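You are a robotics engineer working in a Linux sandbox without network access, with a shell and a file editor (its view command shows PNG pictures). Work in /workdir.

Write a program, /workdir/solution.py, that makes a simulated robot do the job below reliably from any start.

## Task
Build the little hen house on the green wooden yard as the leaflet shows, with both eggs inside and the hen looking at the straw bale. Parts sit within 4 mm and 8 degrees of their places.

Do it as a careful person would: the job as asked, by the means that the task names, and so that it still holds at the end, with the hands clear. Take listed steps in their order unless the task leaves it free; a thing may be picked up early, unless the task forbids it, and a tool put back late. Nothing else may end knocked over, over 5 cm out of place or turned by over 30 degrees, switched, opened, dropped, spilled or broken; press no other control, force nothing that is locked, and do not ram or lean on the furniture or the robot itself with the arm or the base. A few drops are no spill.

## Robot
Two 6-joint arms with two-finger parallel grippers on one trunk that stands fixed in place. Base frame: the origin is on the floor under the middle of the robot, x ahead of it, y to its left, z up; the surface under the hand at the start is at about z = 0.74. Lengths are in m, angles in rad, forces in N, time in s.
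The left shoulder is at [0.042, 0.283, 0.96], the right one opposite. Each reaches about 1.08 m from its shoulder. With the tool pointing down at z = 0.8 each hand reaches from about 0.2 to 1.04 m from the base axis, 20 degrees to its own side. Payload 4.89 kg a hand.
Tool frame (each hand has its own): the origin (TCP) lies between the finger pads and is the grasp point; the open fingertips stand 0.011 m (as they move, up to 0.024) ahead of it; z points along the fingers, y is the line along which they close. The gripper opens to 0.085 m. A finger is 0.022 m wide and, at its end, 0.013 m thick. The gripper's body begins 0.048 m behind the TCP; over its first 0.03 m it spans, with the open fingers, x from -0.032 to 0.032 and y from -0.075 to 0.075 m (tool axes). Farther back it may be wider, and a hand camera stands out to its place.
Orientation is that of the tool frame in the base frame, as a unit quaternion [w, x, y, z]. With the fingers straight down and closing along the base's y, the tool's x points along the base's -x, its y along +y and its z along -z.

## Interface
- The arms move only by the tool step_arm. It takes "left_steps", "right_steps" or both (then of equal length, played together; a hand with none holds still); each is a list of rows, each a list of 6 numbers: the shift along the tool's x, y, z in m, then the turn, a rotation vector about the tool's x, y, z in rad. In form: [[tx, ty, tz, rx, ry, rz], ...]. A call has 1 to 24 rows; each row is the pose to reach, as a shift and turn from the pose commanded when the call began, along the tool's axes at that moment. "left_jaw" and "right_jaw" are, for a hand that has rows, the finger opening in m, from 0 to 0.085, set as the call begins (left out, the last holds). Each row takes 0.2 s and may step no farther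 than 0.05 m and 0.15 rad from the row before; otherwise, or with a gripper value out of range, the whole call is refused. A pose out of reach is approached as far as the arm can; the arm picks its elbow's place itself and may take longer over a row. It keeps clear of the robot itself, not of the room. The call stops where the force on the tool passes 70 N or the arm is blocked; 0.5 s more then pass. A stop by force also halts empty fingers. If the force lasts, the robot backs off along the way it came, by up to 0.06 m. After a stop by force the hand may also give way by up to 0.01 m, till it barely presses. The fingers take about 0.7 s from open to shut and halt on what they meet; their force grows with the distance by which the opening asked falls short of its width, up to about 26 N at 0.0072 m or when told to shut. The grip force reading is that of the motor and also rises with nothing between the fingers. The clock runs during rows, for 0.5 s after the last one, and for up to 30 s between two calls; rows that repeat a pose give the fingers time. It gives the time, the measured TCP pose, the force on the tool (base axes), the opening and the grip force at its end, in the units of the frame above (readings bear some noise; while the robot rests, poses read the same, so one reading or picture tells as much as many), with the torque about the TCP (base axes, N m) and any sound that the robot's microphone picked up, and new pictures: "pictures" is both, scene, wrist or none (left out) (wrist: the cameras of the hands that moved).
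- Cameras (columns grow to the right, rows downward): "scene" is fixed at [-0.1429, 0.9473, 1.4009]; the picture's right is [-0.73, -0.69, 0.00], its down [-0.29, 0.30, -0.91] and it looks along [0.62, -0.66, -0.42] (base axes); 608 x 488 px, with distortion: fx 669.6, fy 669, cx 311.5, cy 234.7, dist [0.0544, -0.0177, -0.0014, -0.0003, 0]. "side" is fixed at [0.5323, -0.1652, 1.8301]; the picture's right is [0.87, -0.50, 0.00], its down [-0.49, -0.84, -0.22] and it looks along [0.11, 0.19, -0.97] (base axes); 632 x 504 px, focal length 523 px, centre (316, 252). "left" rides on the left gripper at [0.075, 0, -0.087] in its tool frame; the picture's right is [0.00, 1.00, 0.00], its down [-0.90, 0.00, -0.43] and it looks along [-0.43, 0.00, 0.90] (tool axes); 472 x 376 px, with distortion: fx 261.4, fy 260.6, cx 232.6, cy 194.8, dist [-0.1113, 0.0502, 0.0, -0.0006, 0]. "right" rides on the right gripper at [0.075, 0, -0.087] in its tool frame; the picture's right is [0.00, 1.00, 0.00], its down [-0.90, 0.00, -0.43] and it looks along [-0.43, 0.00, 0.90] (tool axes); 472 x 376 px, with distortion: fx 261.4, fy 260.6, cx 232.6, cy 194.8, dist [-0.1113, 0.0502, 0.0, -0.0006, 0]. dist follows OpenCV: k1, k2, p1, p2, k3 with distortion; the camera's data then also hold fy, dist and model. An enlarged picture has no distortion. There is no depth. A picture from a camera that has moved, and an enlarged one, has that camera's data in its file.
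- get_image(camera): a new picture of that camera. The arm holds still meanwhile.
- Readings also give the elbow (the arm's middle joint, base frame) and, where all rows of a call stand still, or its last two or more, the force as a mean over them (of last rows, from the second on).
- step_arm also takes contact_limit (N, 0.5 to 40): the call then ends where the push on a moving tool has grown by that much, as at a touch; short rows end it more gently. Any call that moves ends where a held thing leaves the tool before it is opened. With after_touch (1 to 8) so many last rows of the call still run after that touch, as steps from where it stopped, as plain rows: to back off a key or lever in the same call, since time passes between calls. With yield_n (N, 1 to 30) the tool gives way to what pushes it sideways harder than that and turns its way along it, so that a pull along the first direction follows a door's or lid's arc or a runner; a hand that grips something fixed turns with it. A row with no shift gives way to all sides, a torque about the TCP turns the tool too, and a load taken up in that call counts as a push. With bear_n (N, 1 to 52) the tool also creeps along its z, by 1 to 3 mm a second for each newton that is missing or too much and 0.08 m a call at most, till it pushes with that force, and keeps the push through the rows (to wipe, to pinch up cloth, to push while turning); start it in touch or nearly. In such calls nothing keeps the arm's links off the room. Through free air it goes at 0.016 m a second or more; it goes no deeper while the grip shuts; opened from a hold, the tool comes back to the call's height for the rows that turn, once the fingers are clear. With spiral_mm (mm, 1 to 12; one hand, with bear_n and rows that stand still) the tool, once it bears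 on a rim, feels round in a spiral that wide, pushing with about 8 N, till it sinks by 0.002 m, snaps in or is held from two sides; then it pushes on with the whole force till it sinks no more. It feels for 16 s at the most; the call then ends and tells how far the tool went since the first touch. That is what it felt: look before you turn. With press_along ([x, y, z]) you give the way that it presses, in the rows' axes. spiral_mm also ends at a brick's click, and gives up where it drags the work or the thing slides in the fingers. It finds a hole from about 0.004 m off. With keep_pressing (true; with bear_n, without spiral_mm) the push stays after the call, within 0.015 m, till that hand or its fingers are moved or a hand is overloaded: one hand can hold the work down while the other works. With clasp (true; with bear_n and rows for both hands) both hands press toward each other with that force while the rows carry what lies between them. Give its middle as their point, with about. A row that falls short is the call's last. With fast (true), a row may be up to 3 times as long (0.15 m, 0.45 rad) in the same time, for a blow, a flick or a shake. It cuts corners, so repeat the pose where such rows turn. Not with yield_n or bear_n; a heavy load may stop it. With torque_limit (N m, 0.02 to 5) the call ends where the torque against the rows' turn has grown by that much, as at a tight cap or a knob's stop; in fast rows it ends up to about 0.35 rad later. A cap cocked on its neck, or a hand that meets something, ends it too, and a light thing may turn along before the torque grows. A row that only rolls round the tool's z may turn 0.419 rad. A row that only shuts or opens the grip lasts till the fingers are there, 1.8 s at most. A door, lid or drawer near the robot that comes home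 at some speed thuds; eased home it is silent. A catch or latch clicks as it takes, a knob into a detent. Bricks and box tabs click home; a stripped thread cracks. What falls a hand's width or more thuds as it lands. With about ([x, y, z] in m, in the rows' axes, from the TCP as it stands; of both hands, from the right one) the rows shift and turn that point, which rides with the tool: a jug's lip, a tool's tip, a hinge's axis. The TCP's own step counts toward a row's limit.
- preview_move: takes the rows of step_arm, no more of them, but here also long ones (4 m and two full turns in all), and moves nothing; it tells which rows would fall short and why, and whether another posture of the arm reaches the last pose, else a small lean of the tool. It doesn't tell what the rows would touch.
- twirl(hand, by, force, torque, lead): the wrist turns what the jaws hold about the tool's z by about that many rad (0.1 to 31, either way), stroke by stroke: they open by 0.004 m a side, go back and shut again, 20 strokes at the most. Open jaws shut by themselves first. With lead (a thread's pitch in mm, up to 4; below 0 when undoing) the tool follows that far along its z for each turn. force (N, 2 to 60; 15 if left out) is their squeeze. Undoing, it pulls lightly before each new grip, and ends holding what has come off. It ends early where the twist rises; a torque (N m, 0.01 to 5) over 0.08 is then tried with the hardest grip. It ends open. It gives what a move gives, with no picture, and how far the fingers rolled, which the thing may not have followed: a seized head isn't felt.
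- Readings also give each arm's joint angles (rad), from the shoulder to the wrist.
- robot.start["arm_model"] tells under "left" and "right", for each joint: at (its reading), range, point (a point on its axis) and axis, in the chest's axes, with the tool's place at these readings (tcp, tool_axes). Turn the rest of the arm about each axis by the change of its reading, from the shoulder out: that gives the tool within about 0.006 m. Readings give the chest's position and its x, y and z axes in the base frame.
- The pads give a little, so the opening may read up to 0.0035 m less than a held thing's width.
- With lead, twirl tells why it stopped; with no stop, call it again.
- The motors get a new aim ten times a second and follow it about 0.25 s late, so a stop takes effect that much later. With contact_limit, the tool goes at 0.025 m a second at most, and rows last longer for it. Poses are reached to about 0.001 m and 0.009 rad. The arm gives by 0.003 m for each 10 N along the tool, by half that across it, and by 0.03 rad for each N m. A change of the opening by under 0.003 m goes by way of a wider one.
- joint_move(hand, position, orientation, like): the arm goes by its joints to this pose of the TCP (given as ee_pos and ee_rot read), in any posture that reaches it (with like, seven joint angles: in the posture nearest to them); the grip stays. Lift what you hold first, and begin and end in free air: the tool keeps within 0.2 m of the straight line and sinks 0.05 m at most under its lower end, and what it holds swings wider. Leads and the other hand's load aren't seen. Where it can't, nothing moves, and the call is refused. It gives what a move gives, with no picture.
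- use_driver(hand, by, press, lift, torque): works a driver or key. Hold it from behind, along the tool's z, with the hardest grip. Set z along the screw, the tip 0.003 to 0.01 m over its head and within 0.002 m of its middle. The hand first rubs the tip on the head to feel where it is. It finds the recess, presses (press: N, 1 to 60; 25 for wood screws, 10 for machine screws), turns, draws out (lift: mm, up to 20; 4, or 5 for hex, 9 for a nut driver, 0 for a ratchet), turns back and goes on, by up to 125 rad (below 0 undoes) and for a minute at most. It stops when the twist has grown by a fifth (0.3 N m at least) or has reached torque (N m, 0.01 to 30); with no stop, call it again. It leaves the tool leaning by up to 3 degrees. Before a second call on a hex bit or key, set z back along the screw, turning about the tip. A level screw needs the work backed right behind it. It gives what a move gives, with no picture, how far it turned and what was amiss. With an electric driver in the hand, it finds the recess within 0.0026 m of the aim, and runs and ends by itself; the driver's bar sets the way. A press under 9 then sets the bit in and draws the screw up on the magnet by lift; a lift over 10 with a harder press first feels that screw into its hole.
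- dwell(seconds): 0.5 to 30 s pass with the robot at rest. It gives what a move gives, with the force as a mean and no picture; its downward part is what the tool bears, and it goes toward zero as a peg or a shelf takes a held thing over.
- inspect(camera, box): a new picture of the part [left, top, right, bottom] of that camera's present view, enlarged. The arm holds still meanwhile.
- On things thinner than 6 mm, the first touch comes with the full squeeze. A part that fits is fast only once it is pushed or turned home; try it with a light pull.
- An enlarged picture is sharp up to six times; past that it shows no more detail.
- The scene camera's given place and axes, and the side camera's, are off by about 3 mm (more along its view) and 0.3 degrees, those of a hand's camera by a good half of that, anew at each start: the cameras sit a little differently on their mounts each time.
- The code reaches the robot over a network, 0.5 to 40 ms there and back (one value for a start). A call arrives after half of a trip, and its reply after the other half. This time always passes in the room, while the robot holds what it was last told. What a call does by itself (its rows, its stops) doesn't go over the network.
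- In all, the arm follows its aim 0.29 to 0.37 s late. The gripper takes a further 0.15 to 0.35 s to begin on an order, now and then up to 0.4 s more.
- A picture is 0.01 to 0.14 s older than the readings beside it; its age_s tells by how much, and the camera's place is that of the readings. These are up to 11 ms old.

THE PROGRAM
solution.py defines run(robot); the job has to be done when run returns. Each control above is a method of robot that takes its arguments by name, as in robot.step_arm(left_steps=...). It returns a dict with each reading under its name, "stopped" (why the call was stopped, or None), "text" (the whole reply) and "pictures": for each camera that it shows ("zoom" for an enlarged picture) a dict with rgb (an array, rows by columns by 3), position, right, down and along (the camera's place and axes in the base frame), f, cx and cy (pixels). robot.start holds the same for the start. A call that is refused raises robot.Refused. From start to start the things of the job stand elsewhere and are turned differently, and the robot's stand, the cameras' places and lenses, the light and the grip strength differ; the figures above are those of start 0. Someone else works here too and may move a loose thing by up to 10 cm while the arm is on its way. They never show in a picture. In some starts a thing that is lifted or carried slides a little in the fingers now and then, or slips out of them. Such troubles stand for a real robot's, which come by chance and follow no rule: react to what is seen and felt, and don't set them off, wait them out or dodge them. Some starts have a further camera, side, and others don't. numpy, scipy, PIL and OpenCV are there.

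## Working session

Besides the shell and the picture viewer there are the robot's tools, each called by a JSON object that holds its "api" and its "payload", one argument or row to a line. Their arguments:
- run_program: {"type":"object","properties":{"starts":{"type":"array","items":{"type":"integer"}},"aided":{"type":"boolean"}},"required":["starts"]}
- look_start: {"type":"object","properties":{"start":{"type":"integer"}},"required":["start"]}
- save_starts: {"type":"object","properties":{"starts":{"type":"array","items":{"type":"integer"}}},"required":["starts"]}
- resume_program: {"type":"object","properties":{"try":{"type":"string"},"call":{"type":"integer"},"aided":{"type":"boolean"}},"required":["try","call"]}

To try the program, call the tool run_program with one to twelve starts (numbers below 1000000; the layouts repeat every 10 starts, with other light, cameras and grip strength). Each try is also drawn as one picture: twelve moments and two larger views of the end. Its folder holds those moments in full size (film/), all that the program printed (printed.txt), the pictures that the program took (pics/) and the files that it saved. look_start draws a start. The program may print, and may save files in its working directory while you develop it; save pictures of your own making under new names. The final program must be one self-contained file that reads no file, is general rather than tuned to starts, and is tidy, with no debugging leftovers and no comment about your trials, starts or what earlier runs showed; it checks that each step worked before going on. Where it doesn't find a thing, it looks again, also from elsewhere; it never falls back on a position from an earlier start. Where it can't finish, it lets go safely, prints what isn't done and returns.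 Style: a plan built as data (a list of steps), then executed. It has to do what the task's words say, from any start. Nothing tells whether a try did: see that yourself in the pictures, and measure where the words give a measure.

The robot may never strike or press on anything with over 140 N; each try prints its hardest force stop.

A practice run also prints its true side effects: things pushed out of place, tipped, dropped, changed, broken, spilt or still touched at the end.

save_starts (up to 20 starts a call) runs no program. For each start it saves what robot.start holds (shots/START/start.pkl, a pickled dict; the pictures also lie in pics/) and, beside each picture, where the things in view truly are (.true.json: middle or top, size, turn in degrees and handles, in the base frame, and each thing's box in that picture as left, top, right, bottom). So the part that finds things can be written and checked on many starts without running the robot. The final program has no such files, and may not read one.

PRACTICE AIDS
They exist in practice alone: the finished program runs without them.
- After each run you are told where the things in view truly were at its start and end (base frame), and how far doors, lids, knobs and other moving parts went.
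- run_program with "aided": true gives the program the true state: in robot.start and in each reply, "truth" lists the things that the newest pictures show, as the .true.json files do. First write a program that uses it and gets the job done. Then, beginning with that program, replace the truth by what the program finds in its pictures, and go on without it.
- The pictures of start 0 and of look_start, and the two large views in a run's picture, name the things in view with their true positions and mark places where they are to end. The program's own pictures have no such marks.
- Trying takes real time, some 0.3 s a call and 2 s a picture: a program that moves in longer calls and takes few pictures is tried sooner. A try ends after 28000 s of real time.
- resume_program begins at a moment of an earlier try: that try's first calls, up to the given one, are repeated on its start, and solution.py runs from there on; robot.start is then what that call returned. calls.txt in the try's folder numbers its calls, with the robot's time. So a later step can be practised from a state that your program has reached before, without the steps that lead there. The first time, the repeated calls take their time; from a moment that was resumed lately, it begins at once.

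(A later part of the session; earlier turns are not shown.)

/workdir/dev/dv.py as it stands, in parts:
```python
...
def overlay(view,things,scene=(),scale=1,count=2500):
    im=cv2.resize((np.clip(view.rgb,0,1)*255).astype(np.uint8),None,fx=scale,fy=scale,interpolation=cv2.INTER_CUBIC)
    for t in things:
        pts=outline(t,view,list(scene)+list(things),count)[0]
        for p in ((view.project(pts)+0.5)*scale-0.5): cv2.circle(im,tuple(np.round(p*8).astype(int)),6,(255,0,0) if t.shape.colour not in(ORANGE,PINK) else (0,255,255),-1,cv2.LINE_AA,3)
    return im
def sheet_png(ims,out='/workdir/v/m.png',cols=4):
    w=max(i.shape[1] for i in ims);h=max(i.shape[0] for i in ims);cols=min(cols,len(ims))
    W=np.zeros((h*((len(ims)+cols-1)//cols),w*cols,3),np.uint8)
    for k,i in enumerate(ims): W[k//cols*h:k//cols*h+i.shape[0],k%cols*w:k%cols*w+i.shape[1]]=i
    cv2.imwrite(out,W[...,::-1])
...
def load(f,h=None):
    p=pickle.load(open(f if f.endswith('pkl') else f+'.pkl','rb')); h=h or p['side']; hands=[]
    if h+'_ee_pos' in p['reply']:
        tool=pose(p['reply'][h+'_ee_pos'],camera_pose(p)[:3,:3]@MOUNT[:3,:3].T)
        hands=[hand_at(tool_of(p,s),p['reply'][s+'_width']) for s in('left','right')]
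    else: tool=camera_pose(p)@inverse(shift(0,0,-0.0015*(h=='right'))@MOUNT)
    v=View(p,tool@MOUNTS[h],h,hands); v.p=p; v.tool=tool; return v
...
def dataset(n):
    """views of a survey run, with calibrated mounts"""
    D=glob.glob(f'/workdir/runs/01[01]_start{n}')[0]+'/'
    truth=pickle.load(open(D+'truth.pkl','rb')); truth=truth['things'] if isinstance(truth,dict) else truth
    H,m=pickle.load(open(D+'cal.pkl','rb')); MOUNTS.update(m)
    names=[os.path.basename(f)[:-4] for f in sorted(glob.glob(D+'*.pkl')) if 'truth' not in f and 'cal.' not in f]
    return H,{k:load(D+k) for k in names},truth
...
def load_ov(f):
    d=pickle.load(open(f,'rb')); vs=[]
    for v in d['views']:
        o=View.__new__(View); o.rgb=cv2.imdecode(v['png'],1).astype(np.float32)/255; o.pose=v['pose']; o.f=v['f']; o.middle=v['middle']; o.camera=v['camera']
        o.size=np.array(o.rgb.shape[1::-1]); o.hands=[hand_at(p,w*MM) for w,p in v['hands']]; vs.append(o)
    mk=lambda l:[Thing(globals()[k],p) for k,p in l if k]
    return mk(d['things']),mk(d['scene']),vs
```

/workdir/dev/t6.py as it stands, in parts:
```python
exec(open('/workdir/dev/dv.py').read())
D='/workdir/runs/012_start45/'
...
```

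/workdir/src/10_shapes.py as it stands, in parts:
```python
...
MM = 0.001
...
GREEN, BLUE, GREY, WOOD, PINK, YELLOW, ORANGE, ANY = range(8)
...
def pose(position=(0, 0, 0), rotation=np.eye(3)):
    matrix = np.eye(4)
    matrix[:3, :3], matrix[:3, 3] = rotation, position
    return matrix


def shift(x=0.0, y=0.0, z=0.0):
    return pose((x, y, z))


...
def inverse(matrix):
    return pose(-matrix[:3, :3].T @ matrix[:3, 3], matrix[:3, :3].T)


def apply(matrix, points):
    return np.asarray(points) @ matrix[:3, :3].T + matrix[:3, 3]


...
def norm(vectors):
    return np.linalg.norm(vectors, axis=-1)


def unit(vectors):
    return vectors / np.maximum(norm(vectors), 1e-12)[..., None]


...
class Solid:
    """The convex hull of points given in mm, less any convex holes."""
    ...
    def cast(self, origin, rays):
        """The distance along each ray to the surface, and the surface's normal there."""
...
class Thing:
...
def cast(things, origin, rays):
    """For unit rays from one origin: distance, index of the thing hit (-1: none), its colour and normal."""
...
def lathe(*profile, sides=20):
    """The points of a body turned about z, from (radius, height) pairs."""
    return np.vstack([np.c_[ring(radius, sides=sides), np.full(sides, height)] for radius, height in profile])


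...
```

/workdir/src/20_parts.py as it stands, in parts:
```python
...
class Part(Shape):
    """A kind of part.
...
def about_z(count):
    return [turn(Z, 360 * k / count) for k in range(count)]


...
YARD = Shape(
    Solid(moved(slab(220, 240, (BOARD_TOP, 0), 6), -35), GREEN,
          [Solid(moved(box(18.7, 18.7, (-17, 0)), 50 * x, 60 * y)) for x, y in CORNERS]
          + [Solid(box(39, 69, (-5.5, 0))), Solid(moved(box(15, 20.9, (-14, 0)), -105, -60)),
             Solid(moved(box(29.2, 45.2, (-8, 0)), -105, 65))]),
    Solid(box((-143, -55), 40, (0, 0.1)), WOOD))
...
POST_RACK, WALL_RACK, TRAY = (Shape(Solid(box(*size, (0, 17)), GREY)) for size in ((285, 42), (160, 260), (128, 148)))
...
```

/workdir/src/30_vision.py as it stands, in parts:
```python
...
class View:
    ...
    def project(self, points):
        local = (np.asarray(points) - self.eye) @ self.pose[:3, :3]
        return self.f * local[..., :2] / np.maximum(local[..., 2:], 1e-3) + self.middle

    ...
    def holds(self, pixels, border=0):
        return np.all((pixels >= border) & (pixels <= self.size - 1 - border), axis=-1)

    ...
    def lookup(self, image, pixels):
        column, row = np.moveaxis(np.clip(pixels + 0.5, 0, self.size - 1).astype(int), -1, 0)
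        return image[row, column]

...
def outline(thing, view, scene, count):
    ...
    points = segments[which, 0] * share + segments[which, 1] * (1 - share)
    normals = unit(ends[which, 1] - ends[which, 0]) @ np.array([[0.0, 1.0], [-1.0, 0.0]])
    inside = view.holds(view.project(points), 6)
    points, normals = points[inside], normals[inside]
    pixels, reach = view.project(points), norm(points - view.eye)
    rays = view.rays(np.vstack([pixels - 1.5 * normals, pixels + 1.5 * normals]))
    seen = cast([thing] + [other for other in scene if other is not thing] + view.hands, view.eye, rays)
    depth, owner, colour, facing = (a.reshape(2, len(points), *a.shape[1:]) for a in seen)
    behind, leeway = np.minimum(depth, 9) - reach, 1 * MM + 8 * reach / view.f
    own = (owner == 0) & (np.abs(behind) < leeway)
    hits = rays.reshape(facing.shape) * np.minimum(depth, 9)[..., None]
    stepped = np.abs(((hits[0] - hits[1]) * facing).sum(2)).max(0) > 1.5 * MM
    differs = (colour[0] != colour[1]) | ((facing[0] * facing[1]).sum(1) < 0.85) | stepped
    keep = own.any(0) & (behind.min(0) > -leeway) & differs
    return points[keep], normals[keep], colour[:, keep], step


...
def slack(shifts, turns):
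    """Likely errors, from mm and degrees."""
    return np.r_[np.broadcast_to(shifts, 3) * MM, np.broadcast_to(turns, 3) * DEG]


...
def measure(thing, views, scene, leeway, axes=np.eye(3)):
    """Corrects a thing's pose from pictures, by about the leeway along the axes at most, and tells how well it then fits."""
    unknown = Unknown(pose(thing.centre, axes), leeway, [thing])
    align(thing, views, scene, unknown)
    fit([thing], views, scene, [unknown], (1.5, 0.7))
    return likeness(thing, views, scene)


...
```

View /workdir/v/m.png

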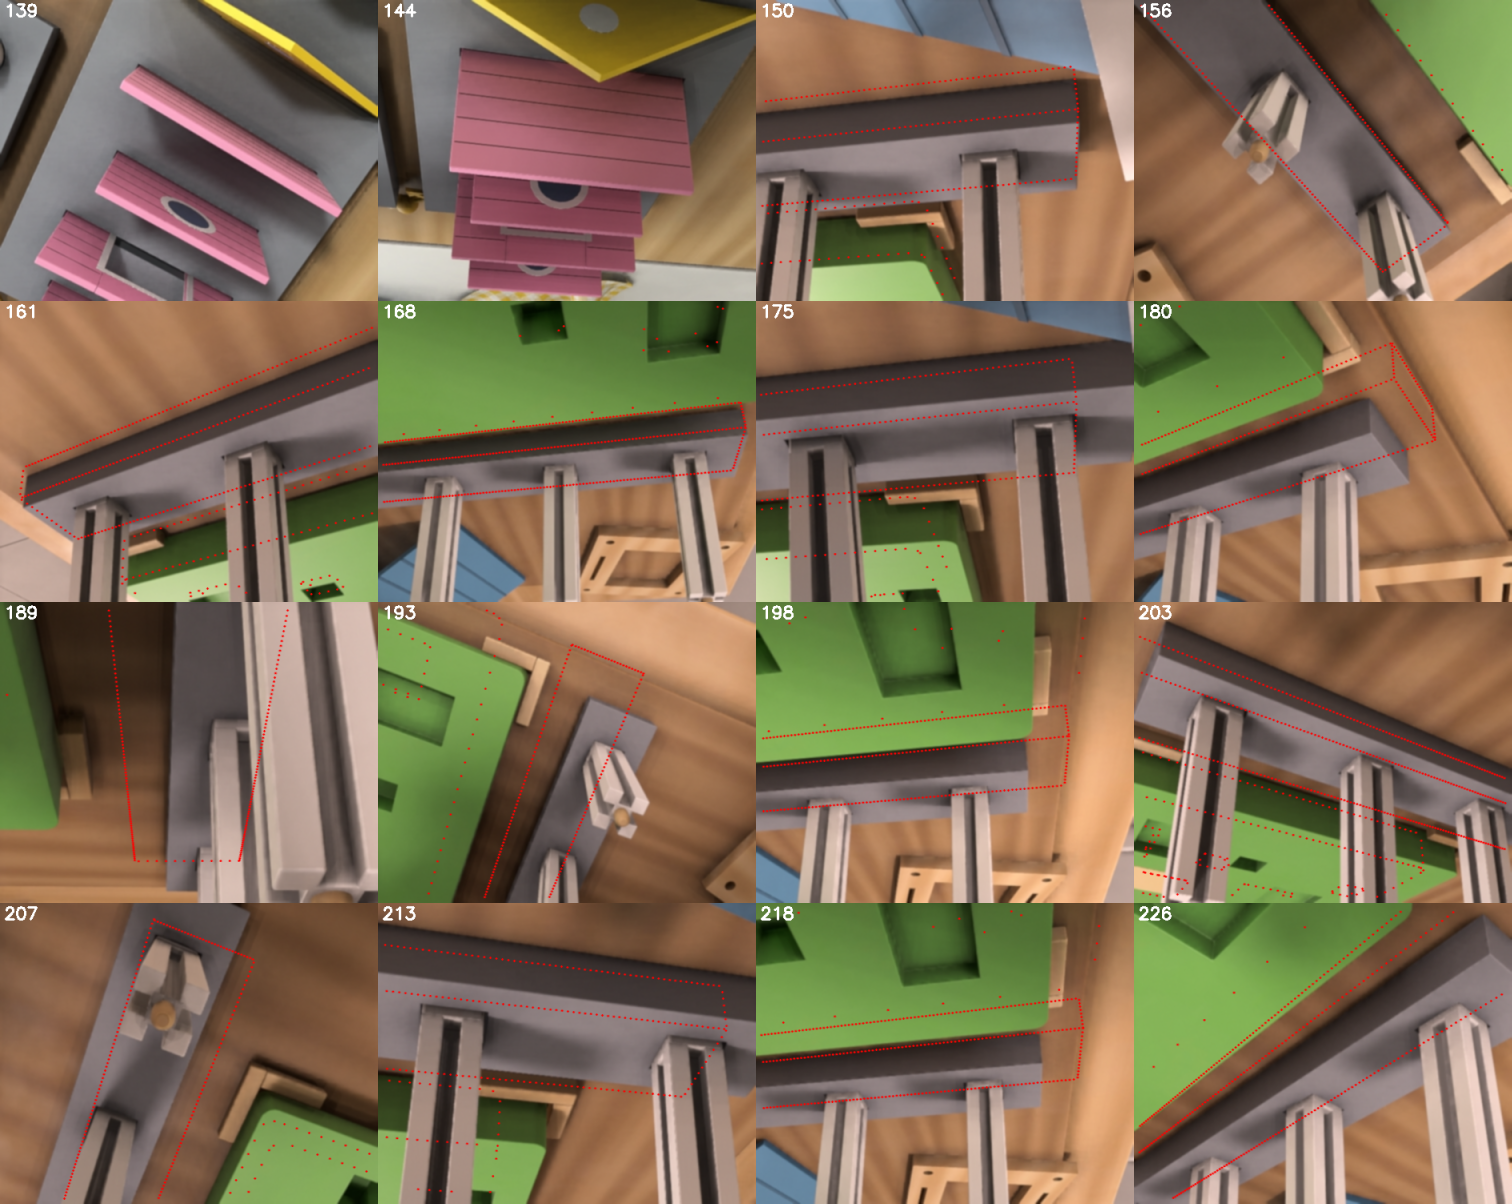

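```bash
cd /workdir; cat > dev/t7.py <<'E'
exec(open('/workdir/dev/dv.py').read())
def colours(views,H):
    sc=[Thing(YARD,H),Thing(TRAY,H@shift(-.081,-.336,-.0255)),Thing(POST_RACK,H@shift(-.0025,.177,-.0255))]
    spots={'green':[(x,y,0) for x in(-.08,-.03,0.0,.03) for y in(-.1,-.045,.045,.1)],'path':[(x,y,0) for x in(-.13,-.1,-.07) for y in(-.01,0,.01)],
      'rack':[(x,.177+y,-.0085) for x in(-.075,0,.07) for y in(-.012,.012)]+[(-.081+x,-.336+y,-.0085) for x in(0,) for y in(-.02,0,.02)]}
    out={}
    for k,pts in spots.items():
        pts=apply(H,pts); vals=[]
        for v in views:
            px=v.project(pts); ok=v.holds(px,5)&(cast(v.hands,v.eye,unit(pts-v.eye))[1]<0)
            vals+=list(v.lookup(v.rgb,px)[ok])
        out[k]=np.median(vals,0) if vals else np.full(3,np.nan)
    return out
rows=[]
def rep(n,views,H):
    for cam in('left','right'):
        c=colours([v for v in views if v.camera==cam],H); rows.append((n,cam,c))
        print(n,cam[0],' '.join('%s %.2f r%.3f b%.3f |'%(k,x[1],x[0]/x[1],x[2]/x[1]) for k,x in c.items()))
for n in range(30,40):
    H,vs,tr=dataset(n); rep(n,[v for v in vs.values() if v.f<300],H)
for n in(40,45):
    th,sc,vs=load_ov(f'/workdir/runs/012_start{n}/ov/004_r_POST_RACK.pkl'); rep(n,vs,sc[0].pose)
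pickle.dump(rows,open('/tmp/wb.pkl','wb'))
E
python3 dev/t7.py
```

```text
30 l green 0.76 r0.670 b0.583 | path 0.87 r1.075 b0.807 | rack 0.49 r0.956 b1.088 |
30 r green 0.75 r0.664 b0.578 | path 0.86 r1.093 b0.847 | rack 0.49 r0.992 b1.145 |
31 l green 0.72 r0.701 b0.561 | path 0.89 r1.106 b0.775 | rack 0.47 r0.996 b1.044 |
31 r green 0.74 r0.690 b0.522 | path 0.84 r1.112 b0.776 | rack 0.49 r1.010 b1.038 |
32 l green 0.73 r0.683 b0.534 | path 0.83 r1.108 b0.761 | rack 0.45 r0.999 b1.041 |
32 r green 0.79 r0.687 b0.556 | path 0.93 r1.067 b0.769 | rack 0.52 r0.991 b1.049 |
33 l green 0.81 r0.648 b0.544 | path 0.92 r1.072 b0.791 | rack 0.49 r0.957 b1.074 |
33 r green 0.74 r0.647 b0.550 | path 0.86 r1.050 b0.803 | rack 0.48 r0.959 b1.081 |
34 l green 0.72 r0.685 b0.543 | path 0.85 r1.123 b0.759 | rack 0.48 r1.008 b1.045 |
34 r green 0.73 r0.680 b0.551 | path 0.82 r1.113 b0.791 | rack 0.47 r0.994 b1.075 |
35 l green 0.69 r0.656 b0.531 | path 0.79 r1.064 b0.788 | rack 0.45 r0.967 b1.053 |
35 r green 0.74 r0.690 b0.525 | path 0.85 r1.119 b0.769 | rack 0.53 r1.008 b1.032 |
36 l green 0.94 r0.675 b0.568 | path 1.00 r1.003 b0.952 | rack 0.60 r0.977 b1.056 |
36 r green 0.80 r0.666 b0.546 | path 0.91 r1.055 b0.801 | rack 0.54 r0.979 b1.061 |
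37 l green 0.81 r0.688 b0.544 | path 0.92 r1.081 b0.800 | rack 0.52 r0.998 b1.057 |
37 r green 0.74 r0.677 b0.523 | path 0.84 r1.104 b0.779 | rack 0.49 r1.007 b1.038 |
38 l green 0.86 r0.694 b0.534 | path 1.00 r1.001 b0.769 | rack 0.54 r1.016 b1.045 |
38 r green 0.78 r0.696 b0.535 | path 0.92 r1.082 b0.752 | rack 0.46 r1.016 b1.050 |
39 l green 0.71 r0.643 b0.549 | path 0.81 r1.061 b0.789 | rack 0.44 r0.941 b1.076 |
39 r green 0.75 r0.671 b0.542 | path 0.85 r1.083 b0.791 | rack 0.50 r0.977 b1.064 |
40 l green 0.85 r0.669 b0.549 | path 0.96 r1.037 b0.793 | rack 0.54 r0.971 b1.058 |
40 r green 0.71 r0.639 b0.540 | path 0.80 r1.079 b0.796 | rack 0.48 r0.959 b1.089 |
45 l green 0.65 r0.752 b0.509 | path 0.79 r1.207 b0.751 | rack 0.49 r1.112 b0.960 |
45 r green 0.72 r0.661 b0.508 | path 0.83 r1.100 b0.758 | rack 0.48 r0.984 b1.016 |
```

```bash
cd /workdir; sed -n '121,200p' runs/012_start40/log.txt | cut -c1-200; python3 - <<'E'
import json
t=json.load(open('/workdir/shots/0/pics/000_scene.true.json')) if __import__('os').path.exists('/workdir/shots/0/pics/000_scene.true.json') else None
import glob
f=glob.glob('/workdir/shots/0/**/*side*.true.json',recursive=True)[0]
t=json.load(open(f)); t=t['things'] if isinstance(t,dict) else t
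for x in t: print({k:v for k,v in x.items() if k!='box'})
E
cat > dev/m.py <<'E'
import sys,cv2,numpy as np
ims=[cv2.imread(f) for f in sys.argv[1:]]
W=1888; rows=[[]]; 
for f,i in zip(sys.argv[1:],ims):
    cv2.putText(i,f.split('/')[-1][:14],(4,14),0,.5,(255,255,255),1)
    if sum(x.shape[1] for x in rows[-1])+i.shape[1]>W: rows.append([])
    rows[-1].append(i)
out=[]
for r in rows:
    if not r: continue
    h=max(x.shape[0] for x in r); R=np.zeros((h,W,3),np.uint8); x0=0
    for x in r: R[:x.shape[0],x0:x0+x.shape[1]]=x; x0+=x.shape[1]
    out.append(R)
O=np.vstack(out); used=max(sum(x.shape[1] for x in r) for r in rows)
cv2.imwrite('/workdir/v/m.png',O[:,:used])
E
python3 dev/m.py runs/012_start40/ov/0{29,25,30,36,28}*.jpg
```

```text
 545/ 145   move r {'contact_limit': 20} tip [-119.5 -290.3   16.9] tilt 1.9 yaw -0.2 F [0.3, -0.2, -1.0] w 23.3 
 545/ 145  pick_up -> width 23.3
 556/ 147  measure egg share 0.52 w 16 moved [-1.66  0.02  3.66] [ 1.28  2.18 -1.65] [  0.2 -14.8  30. ] tilt 2.8 yaw 91.6 ov/038_egg
 556/ 147  fit [-0.02  0.03 -0.07 -0.13  0.07 -0.07] [ 0.03  0.04  0.27  0.29  0.37 -0.08] [ 0.03 -0.    0.05  0.    0.01  0.  ] [ 0.04  0.01  0.02 -0.    0.01  0.01] ov/039_fit
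 560/ 148  measure egg share 0.55 w 17 moved [ 0.27  0.03 -0.16] [ 1.15 -0.83 -0.52] [  0.8 -15.3  34.2] tilt 1.5 yaw 90.5 ov/040_egg
 560/ 149  fit [-0.04  0.24 -0.3  -0.27  0.1   0.06] [-0.07 -0.02 -0.13  0.06  0.32  0.02] [ 0.05  0.02  0.04 -0.    0.01  0.  ] [ 0.11 -0.02  0.01  0.    0.03  0.  ] ov/041_fit
 560/ 149  insert lean 3>141 cam -92
 564/ 149   move r {'contact_limit': 3} tip [ -1.1 -15.7  15.3] tilt 0.3 yaw 89.9 F [-0.3, -0.6, -0.5] w 23.3 
 574/ 149   move r {'contact_limit': 3} tip [ -0.7 -15.7   9. ] tilt 0.3 yaw 89.9 F [0.0, 0.5, -0.5] w 23.3 
 574/ 149   move r {'contact_limit': 6} tip [ -0.7 -15.7   9.1] tilt 0.3 yaw 89.9 F [-0.4, -0.5, 0.2] w 23.3 
 576/ 149   move r {'contact_limit': 6} tip [ -0.6 -15.7   8. ] tilt 0.3 yaw 89.9 F [-0.2, 0.3, 2.0] w 23.3 CONTACT
 576/ 149   move r {'contact_limit': 12} tip [ -0.6 -15.7   8. ] tilt 0.3 yaw 89.9 F [0.9, -0.4, -0.4] w 23.3 
 578/ 149   move r {'contact_limit': 12} tip [ -0.3 -15.6   7.8] tilt 0.5 yaw 89.9 F [-1.3, -0.8, 8.0] w 23.3 
 580/ 149  insert -> False
 583/ 150  measure egg share 0.55 w 17 moved [ 0.41  0.13 -0.16] [ 0.76  0.21 -0.98] [  0.3 -16.   33.4] tilt 0.7 yaw 90.9 ov/042_egg
 583/ 150  fit [-0.03  0.18 -0.25 -0.26  0.36  0.12] [ 0.07  0.1   0.07 -0.   -0.07  0.06] [ 0.05  0.    0.03 -0.    0.01  0.  ] [ 0.06 -0.12  0.    0.03  0.02  0.01] ov/043_fit
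 583/ 151  insert lean 3>139 cam -93
 590/ 151   move r {'contact_limit': 3} tip [ -0.1 -15.7  15.6] tilt 0.2 yaw 89.9 F [0.0, 0.5, -0.7] w 23.3 
 592/ 151   move r {'contact_limit': 3} tip [ -0.  -15.8  10.4] tilt 0.2 yaw 89.9 F [0.4, -0.5, -0.2] w 23.3 
 592/ 151   move r {'contact_limit': 6} tip [ -0.3 -15.9   7.9] tilt 0.2 yaw 89.9 F [0.7, 0.0, -0.1] w 23.3 
 594/ 151   move r {'contact_limit': 6} tip [  0.5 -15.3   7.6] tilt 0.2 yaw 89.9 F [0.2, -0.1, 0.9] w 23.3 CONTACT
 595/ 151   move r {'contact_limit': 12} tip [  0.5 -15.3   7.7] tilt 0.2 yaw 89.9 F [0.1, 0.1, 0.5] w 23.3 
 596/ 151   move r {'contact_limit': 12} tip [  0.6 -15.2   7.5] tilt 0.1 yaw 89.9 F [-1.5, -1.1, 7.3] w 23.3 
 596/ 151  insert -> True
 600/ 151  measure egg share 0.58 w 25 moved [-0.32  0.84  0.69] [-1.55  0.15  0.45] [  0.3 -14.8   8.2] tilt 1.7 yaw 90.4 ov/044_egg
 620/ 153  measure egg share 0.62 w 39 moved [-0.42 -0.17 -0.2 ] [2.12 0.06 3.83] [ -0.2 -14.4   8. ] tilt 0.5 yaw 4.2 ov/045_egg
 620/ 153 build ======== back left post call 274
 620/ 154  pick_up left cost 67(21) w 18 tip [ 0.  0. 54.] lean 0>-118 cam 180
 628/ 155   measure post share 0.77 w 145 moved [-0.28 -0.06 -0.35] [0.05 0.42 0.53] [ 34.5 176.7 -22.3] tilt 0.5 yaw 0.4 ov/046_post
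 637/ 155   move l {'contact_limit': 20} tip [ 34.  176.5  14. ] tilt 0.5 yaw -0.0 F [-0.2, 0.5, -0.4] w 18.1 
 637/ 155  pick_up -> width 18.1
 646/ 156  measure post share 0.80 w 345 moved [ 0.5  -0.28 -1.11] [-0.2  -0.83 -0.57] [50.9 58.5 20.2] tilt 0.9 yaw 0.7 ov/047_post
 646/ 157  fit [ 0.05  0.1  -0.16 -0.03  0.05  0.05] [ 0.08 -0.03 -0.04  0.    0.01  0.  ] [ 0.02 -0.07 -0.03  0.02  0.    0.01] ov/048_fit
 646/ 157  insert lean 1>-167 cam 180
 650/ 157   move l {'contact_limit': 3} tip [50.  59.5  3.3] tilt 0.3 yaw 0.3 F [-0.3, -0.3, 0.0] w 18.1 
 660/ 157   move l {'contact_limit': 3} tip [49.6 59.8 -3.7] tilt 0.3 yaw 0.3 F [0.7, -0.6, 0.2] w 18.1 
 661/ 157   move l {'contact_limit': 6} tip [ 49.7  59.8 -12.3] tilt 0.3 yaw 0.3 F [0.0, 0.2, -0.6] w 18.1 
 662/ 157   move l {'contact_limit': 6} tip [ 49.7  59.8 -17.4] tilt 0.2 yaw 0.3 F [-0.2, 0.3, 2.1] w 18.1 
 662/ 157  insert -> True
 666/ 157  measure post share 0.75 w 412 moved [ 0.04  0.01 -0.35] [-0.15 -0.19 -0.12] [ 49.9  59.7 -17.8] tilt 0.3 yaw 0.1 ov/049_post
 666/ 157 finish 
 675/ 157 END nest [-0.28  0.44 -0.39] 0.3
 675/ 157 END left egg [0.35 0.48 2.34] 2.4
 675/ 157 END right egg [-0.1   1.47  2.52] 4.2
 675/ 157 END back left post [-0.32 -0.34 -0.76] 0.3
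 675/ 157 yard [724.96  25.14 773.74] real 1032 calls 305
{'name': 'grooved post', 'centre': [0.61, 0.202, 0.805], 'size': [0.018, 0.018, 0.107], 'yaw': -90.0, 'tilt': 0, 'foot_top_z': [0.752, 0.859]}
{'name': 'grooved post', 'centre': [0.685, 0.202, 0.805], 'size': [0.018, 0.018, 0.107], 'yaw': -90.0, 'tilt': 0, 'foot_top_z': [0.752, 0.859]}
{'name': 'grooved post', 'centre': [0.76, 0.202, 0.805], 'size': [0.018, 0.018, 0.107], 'yaw': -90.0, 'tilt': 0, 'foot_top_z': [0.752, 0.859]}
{'name': 'grooved post', 'centre': [0.835, 0.202, 0.805], 'size': [0.018, 0.018, 0.107], 'yaw': -90.0, 'tilt': 0, 'foot_top_z': [0.752, 0.859]}
{'name': 'plain wall', 'centre': [0.808, -0.235, 0.791], 'size': [0.11, 0.004, 0.079], 'yaw': 0.0, 'tilt': 2, 'foot_top_z': [0.752, 0.831]}
{'name': 'window wall', 'centre': [0.808, -0.279, 0.791], 'size': [0.09, 0.004, 0.079], 'yaw': 0.0, 'tilt': 2, 'foot_top_z': [0.752, 0.831]}
{'name': 'doorway wall', 'centre': [0.808, -0.323, 0.791], 'size': [0.11, 0.004, 0.079], 'yaw': 0.0, 'tilt': 3, 'foot_top_z': [0.752, 0.831]}
{'name': 'window wall', 'centre': [0.808, -0.367, 0.791], 'size': [0.09, 0.004, 0.079], 'yaw': 0.0, 'tilt': 2, 'foot_top_z': [0.752, 0.831]}
{'name': 'ceiling frame', 'centre': [0.669, 0.388, 0.753], 'size': [0.144, 0.124, 0.01], 'yaw': 20.0, 'tilt': 0, 'foot_top_z': [0.748, 0.758]}
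{'name': 'roof gable', 'centre': [0.808, -0.145, 0.786], 'size': [0.148, 0.004, 0.059], 'yaw': 0.0, 'tilt': 0, 'foot_top_z': [0.757, 0.816]}
{'name': 'roof gable', 'centre': [0.808, -0.189, 0.786], 'size': [0.148, 0.004, 0.059], 'yaw': 0.0, 'tilt': 0, 'foot_top_z': [0.757, 0.816]}
{'name': 'hen house roof', 'centre': [0.849, 0.422, 0.786], 'size': [0.176, 0.144, 0.083], 'yaw': 92.0, 'tilt': 3, 'foot_top_z': [0.74, 0.831]}
{'name': 'weather vane', 'centre': [0.584, -0.122, 0.756], 'size': [0.052, 0.018, 0.049], 'yaw': -77.0, 'tilt': 105, 'foot_top_z': [0.74, 0.771]}
{'name': 'nesting block', 'centre': [0.874, -0.067, 0.758], 'size': [0.068, 0.038, 0.02], 'yaw': 94.0, 'tilt': 0, 'foot_top_z': [0.748, 0.768]}
{'name': 'wooden egg', 'centre': [0.68, -0.265, 0.776], 'size': [0.025, 0.025, 0.032], 'yaw': -90.0, 'tilt': 0, 'foot_top_z': [0.76, 0.792]}
{'name': 'wooden egg', 'centre': [0.608, -0.265, 0.776], 'size': [0.025, 0.025, 0.032], 'yaw': -90.0, 'tilt': 0, 'foot_top_z': [0.76, 0.792]}
```

View /workdir/v/m.png

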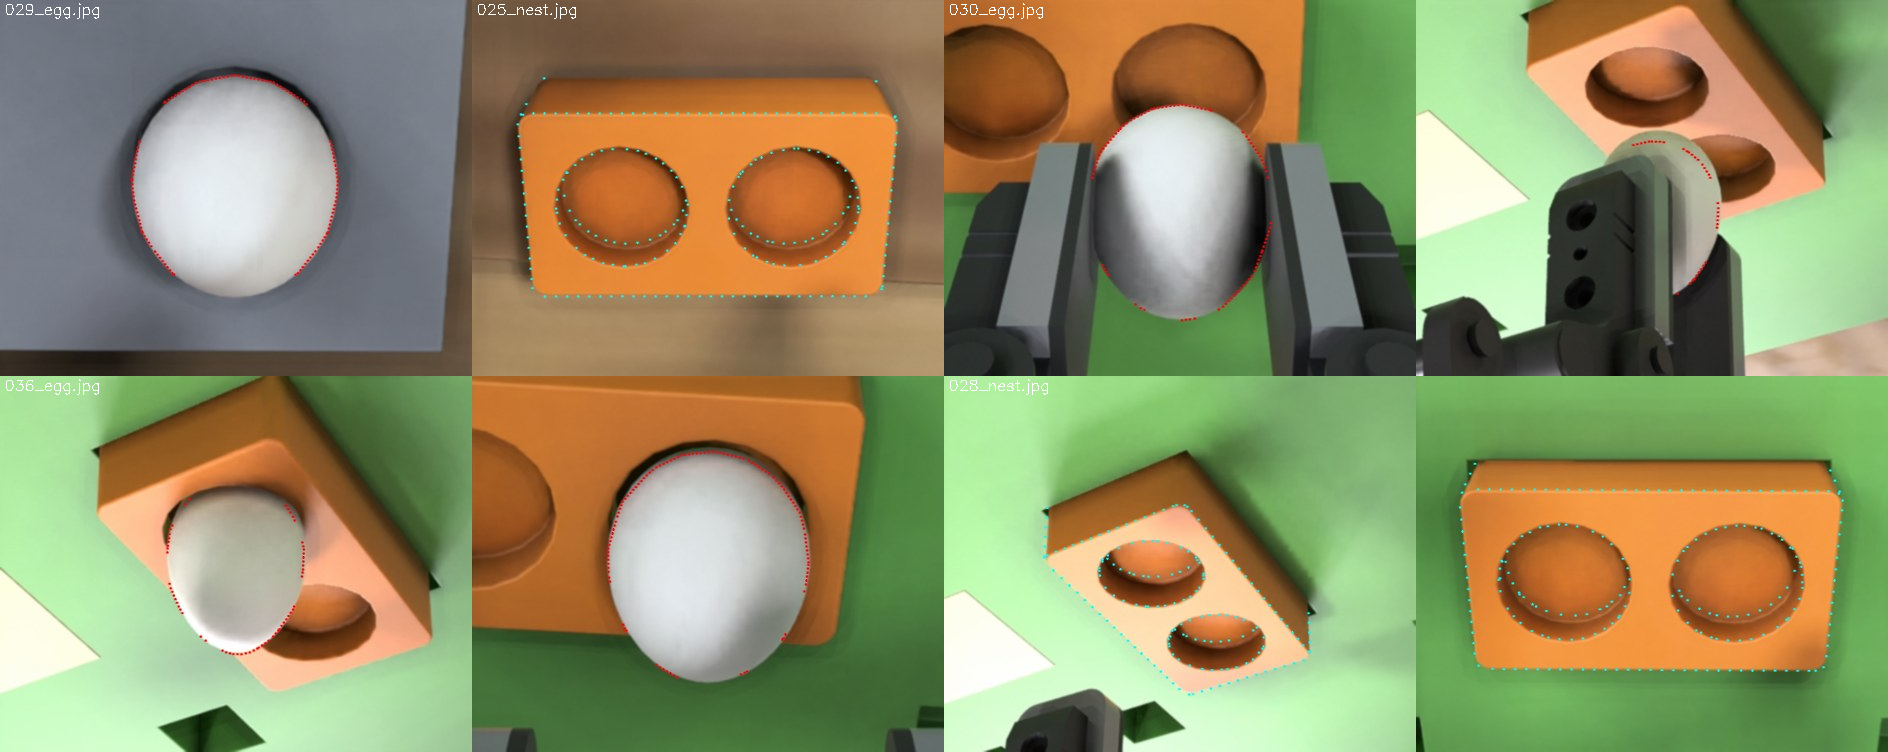

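```bash
cd /workdir; sed -i 's/behind, leeway = np.minimum(depth, 9) - reach, 1 \* MM + 8 \* reach \/ view.f/behind, leeway = np.minimum(depth, 9) - reach, 2 * MM + 8 * reach \/ view.f/' src/30_vision.py
cat > dev/t8.py <<'E'
exec(open('/workdir/dev/dv.py').read())
D='/workdir/runs/012_start40/ov/'
def egg(R,k,p=0.5,Hh=32):
    ts=-np.cos(np.linspace(0.2,np.pi-0.2,13)); r=(1-ts**2)**p*(1-k*ts); r=r/r.max()*R
    return Part('egg',Solid(lathe(*zip(r,(ts/ts.max()+1)/2*Hh),sides=24),GREY),rounds=[(X,25,0)],twins=about_z(8),depth=8)
data=[load_ov(D+f) for f in('045_egg.pkl','036_egg.pkl','034_egg.pkl','042_egg.pkl','029_egg.pkl')]
for R,k,p in [(12.5,0.0,.5),(12.5,0.08,.5),(12.5,.14,.5),(12.5,.2,.5),(12.5,.14,.45),(12.5,.14,.4),(12.5,.08,.45),(12.8,.14,.5)]:
    E_=egg(R,k,p); out=[]
    for th,sc,vs in data:
        t=Thing(E_,th[0].pose); sc=[s for s in sc if norm(s.centre-t.centre)>0.005]
        l=measure(t,vs,sc,slack(1.5,2)); out.append('%.2f %s'%(l.share,(apply(inverse(sc[0].pose),t.pose[:3,3])/MM).round(1)))
    print(R,k,p,' | '.join(out))
E
python3 dev/t8.py
```

```text
12.5 0.0 0.5 0.49 [  0.1 -13.7   6. ] | 0.50 [-2.3 16.6  5.5] | 0.54 [-3.4 15.9 31.2] | 0.56 [ -0.3 -16.3  31.4] | 0.88 [ -47.7 -289.8  -14.2]
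12.5 0.08 0.5 0.55 [ -0.3 -14.    6.3] | 0.52 [-1.9 16.6  6.1] | 0.57 [-3.  15.8 31.5] | 0.58 [ -0.1 -16.1  31.9] | 0.88 [ -47.5 -289.8  -13.5]
12.5 0.14 0.5 0.61 [ -0.4 -14.4   6.7] | 0.51 [-0.5 16.6  6.6] | 0.58 [-3.  15.8 31.7] | 0.57 [  0.  -15.8  32.2] | 0.88 [ -47.5 -289.8  -12.7]
12.5 0.2 0.5 0.62 [ -0.1 -14.3   7.2] | 0.47 [ 0.  16.5  7.3] | 0.57 [-2.9 15.8 32.2] | 0.55 [  0.1 -16.5  33. ] | 0.87 [ -47.8 -289.9  -11.2]
12.5 0.14 0.45 0.64 [ -0.3 -14.4   6.5] | 0.55 [-0.8 16.6  6.4] | 0.54 [-1.7 15.9 30.5] | 0.59 [ -0.2 -15.5  32.1] | 0.88 [ -47.  -289.8  -12.8]
12.5 0.14 0.4 0.68 [ -0.3 -14.9   6.1] | 0.57 [ 0.1 16.6  6. ] | 0.59 [-0.9 16.  30.8] | 0.62 [ -0.4 -14.7  31.8] | 0.86 [ -46.4 -289.8  -12.9]
12.5 0.08 0.45 0.58 [ -0.2 -14.1   6. ] | 0.56 [-0.8 16.6  5.6] | 0.56 [-1.5 15.9 30.2] | 0.60 [ -0.2 -15.1  31.5] | 0.88 [ -46.8 -289.8  -13.9]
12.8 0.14 0.5 0.55 [ -0.1 -14.3   6.6] | 0.54 [-0.8 16.6  6.2] | 0.56 [-2.  16.1 31.4] | 0.58 [  0.  -15.4  32.1] | 0.87 [ -46.1 -289.8  -15.8]
```

```bash
cd /workdir; cat >> dev/t8.py <<'E'
ims=[]
for R,k,p in [(12.5,.14,.35),(12.5,.2,.4),(12.5,.2,.35),(12.3,.14,.4),(12.5,.14,.4)]:
    E_=egg(R,k,p); out=[]; ims=[]
    for th,sc,vs in data:
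        t=Thing(E_,th[0].pose); sc=[s for s in sc if norm(s.centre-t.centre)>0.005]
        l=measure(t,vs,sc,slack(1.5,2)); out.append('%.2f %s'%(l.share,(apply(inverse(sc[0].pose),t.pose[:3,3])/MM).round(1)))
        ims+=[overlay(v,[t],sc,count=120) for v in vs]
    print(R,k,p,' | '.join(out))
sheet_png(ims[:8])
E
sed -i 's/^for R,k,p in \[(12.5,0.0,.5).*/for R,k,p in []:/' dev/t8.py; python3 dev/t8.py
```

```text
12.5 0.14 0.35 0.65 [ -0.  -14.6   5.8] | 0.57 [ 1.  16.7  5.7] | 0.56 [ 0.  16.  31.1] | 0.58 [ -0.3 -13.8  31.5] | 0.82 [ -48.1 -289.9  -11.3]
12.5 0.2 0.4 0.61 [ -0.2 -14.9   6.6] | 0.55 [-0.  16.6  6.6] | 0.59 [-0.8 15.9 31.4] | 0.59 [ -0.5 -14.9  32.3] | 0.86 [ -46.7 -289.8  -11.2]
12.5 0.2 0.35 0.61 [  0.2 -14.6   6.4] | 0.51 [ 0.9 16.7  6.3] | 0.54 [-0.1 16.  31.5] | 0.57 [ -0.3 -14.1  32.1] | 0.86 [ -46.2 -289.8  -11.2]
12.3 0.14 0.4 0.63 [ -0.8 -15.1   6.3] | 0.54 [-0.3 16.3  6.2] | 0.59 [-1.2 16.  30.6] | 0.60 [ -0.4 -15.2  31.9] | 0.85 [ -47.4 -289.8  -10.7]
12.5 0.14 0.4 0.67 [ -0.3 -14.9   6.1] | 0.56 [ 0.1 16.6  6. ] | 0.57 [-0.8 16.  30.8] | 0.62 [ -0.4 -14.6  31.8] | 0.86 [ -46.4 -289.8  -12.9]
```

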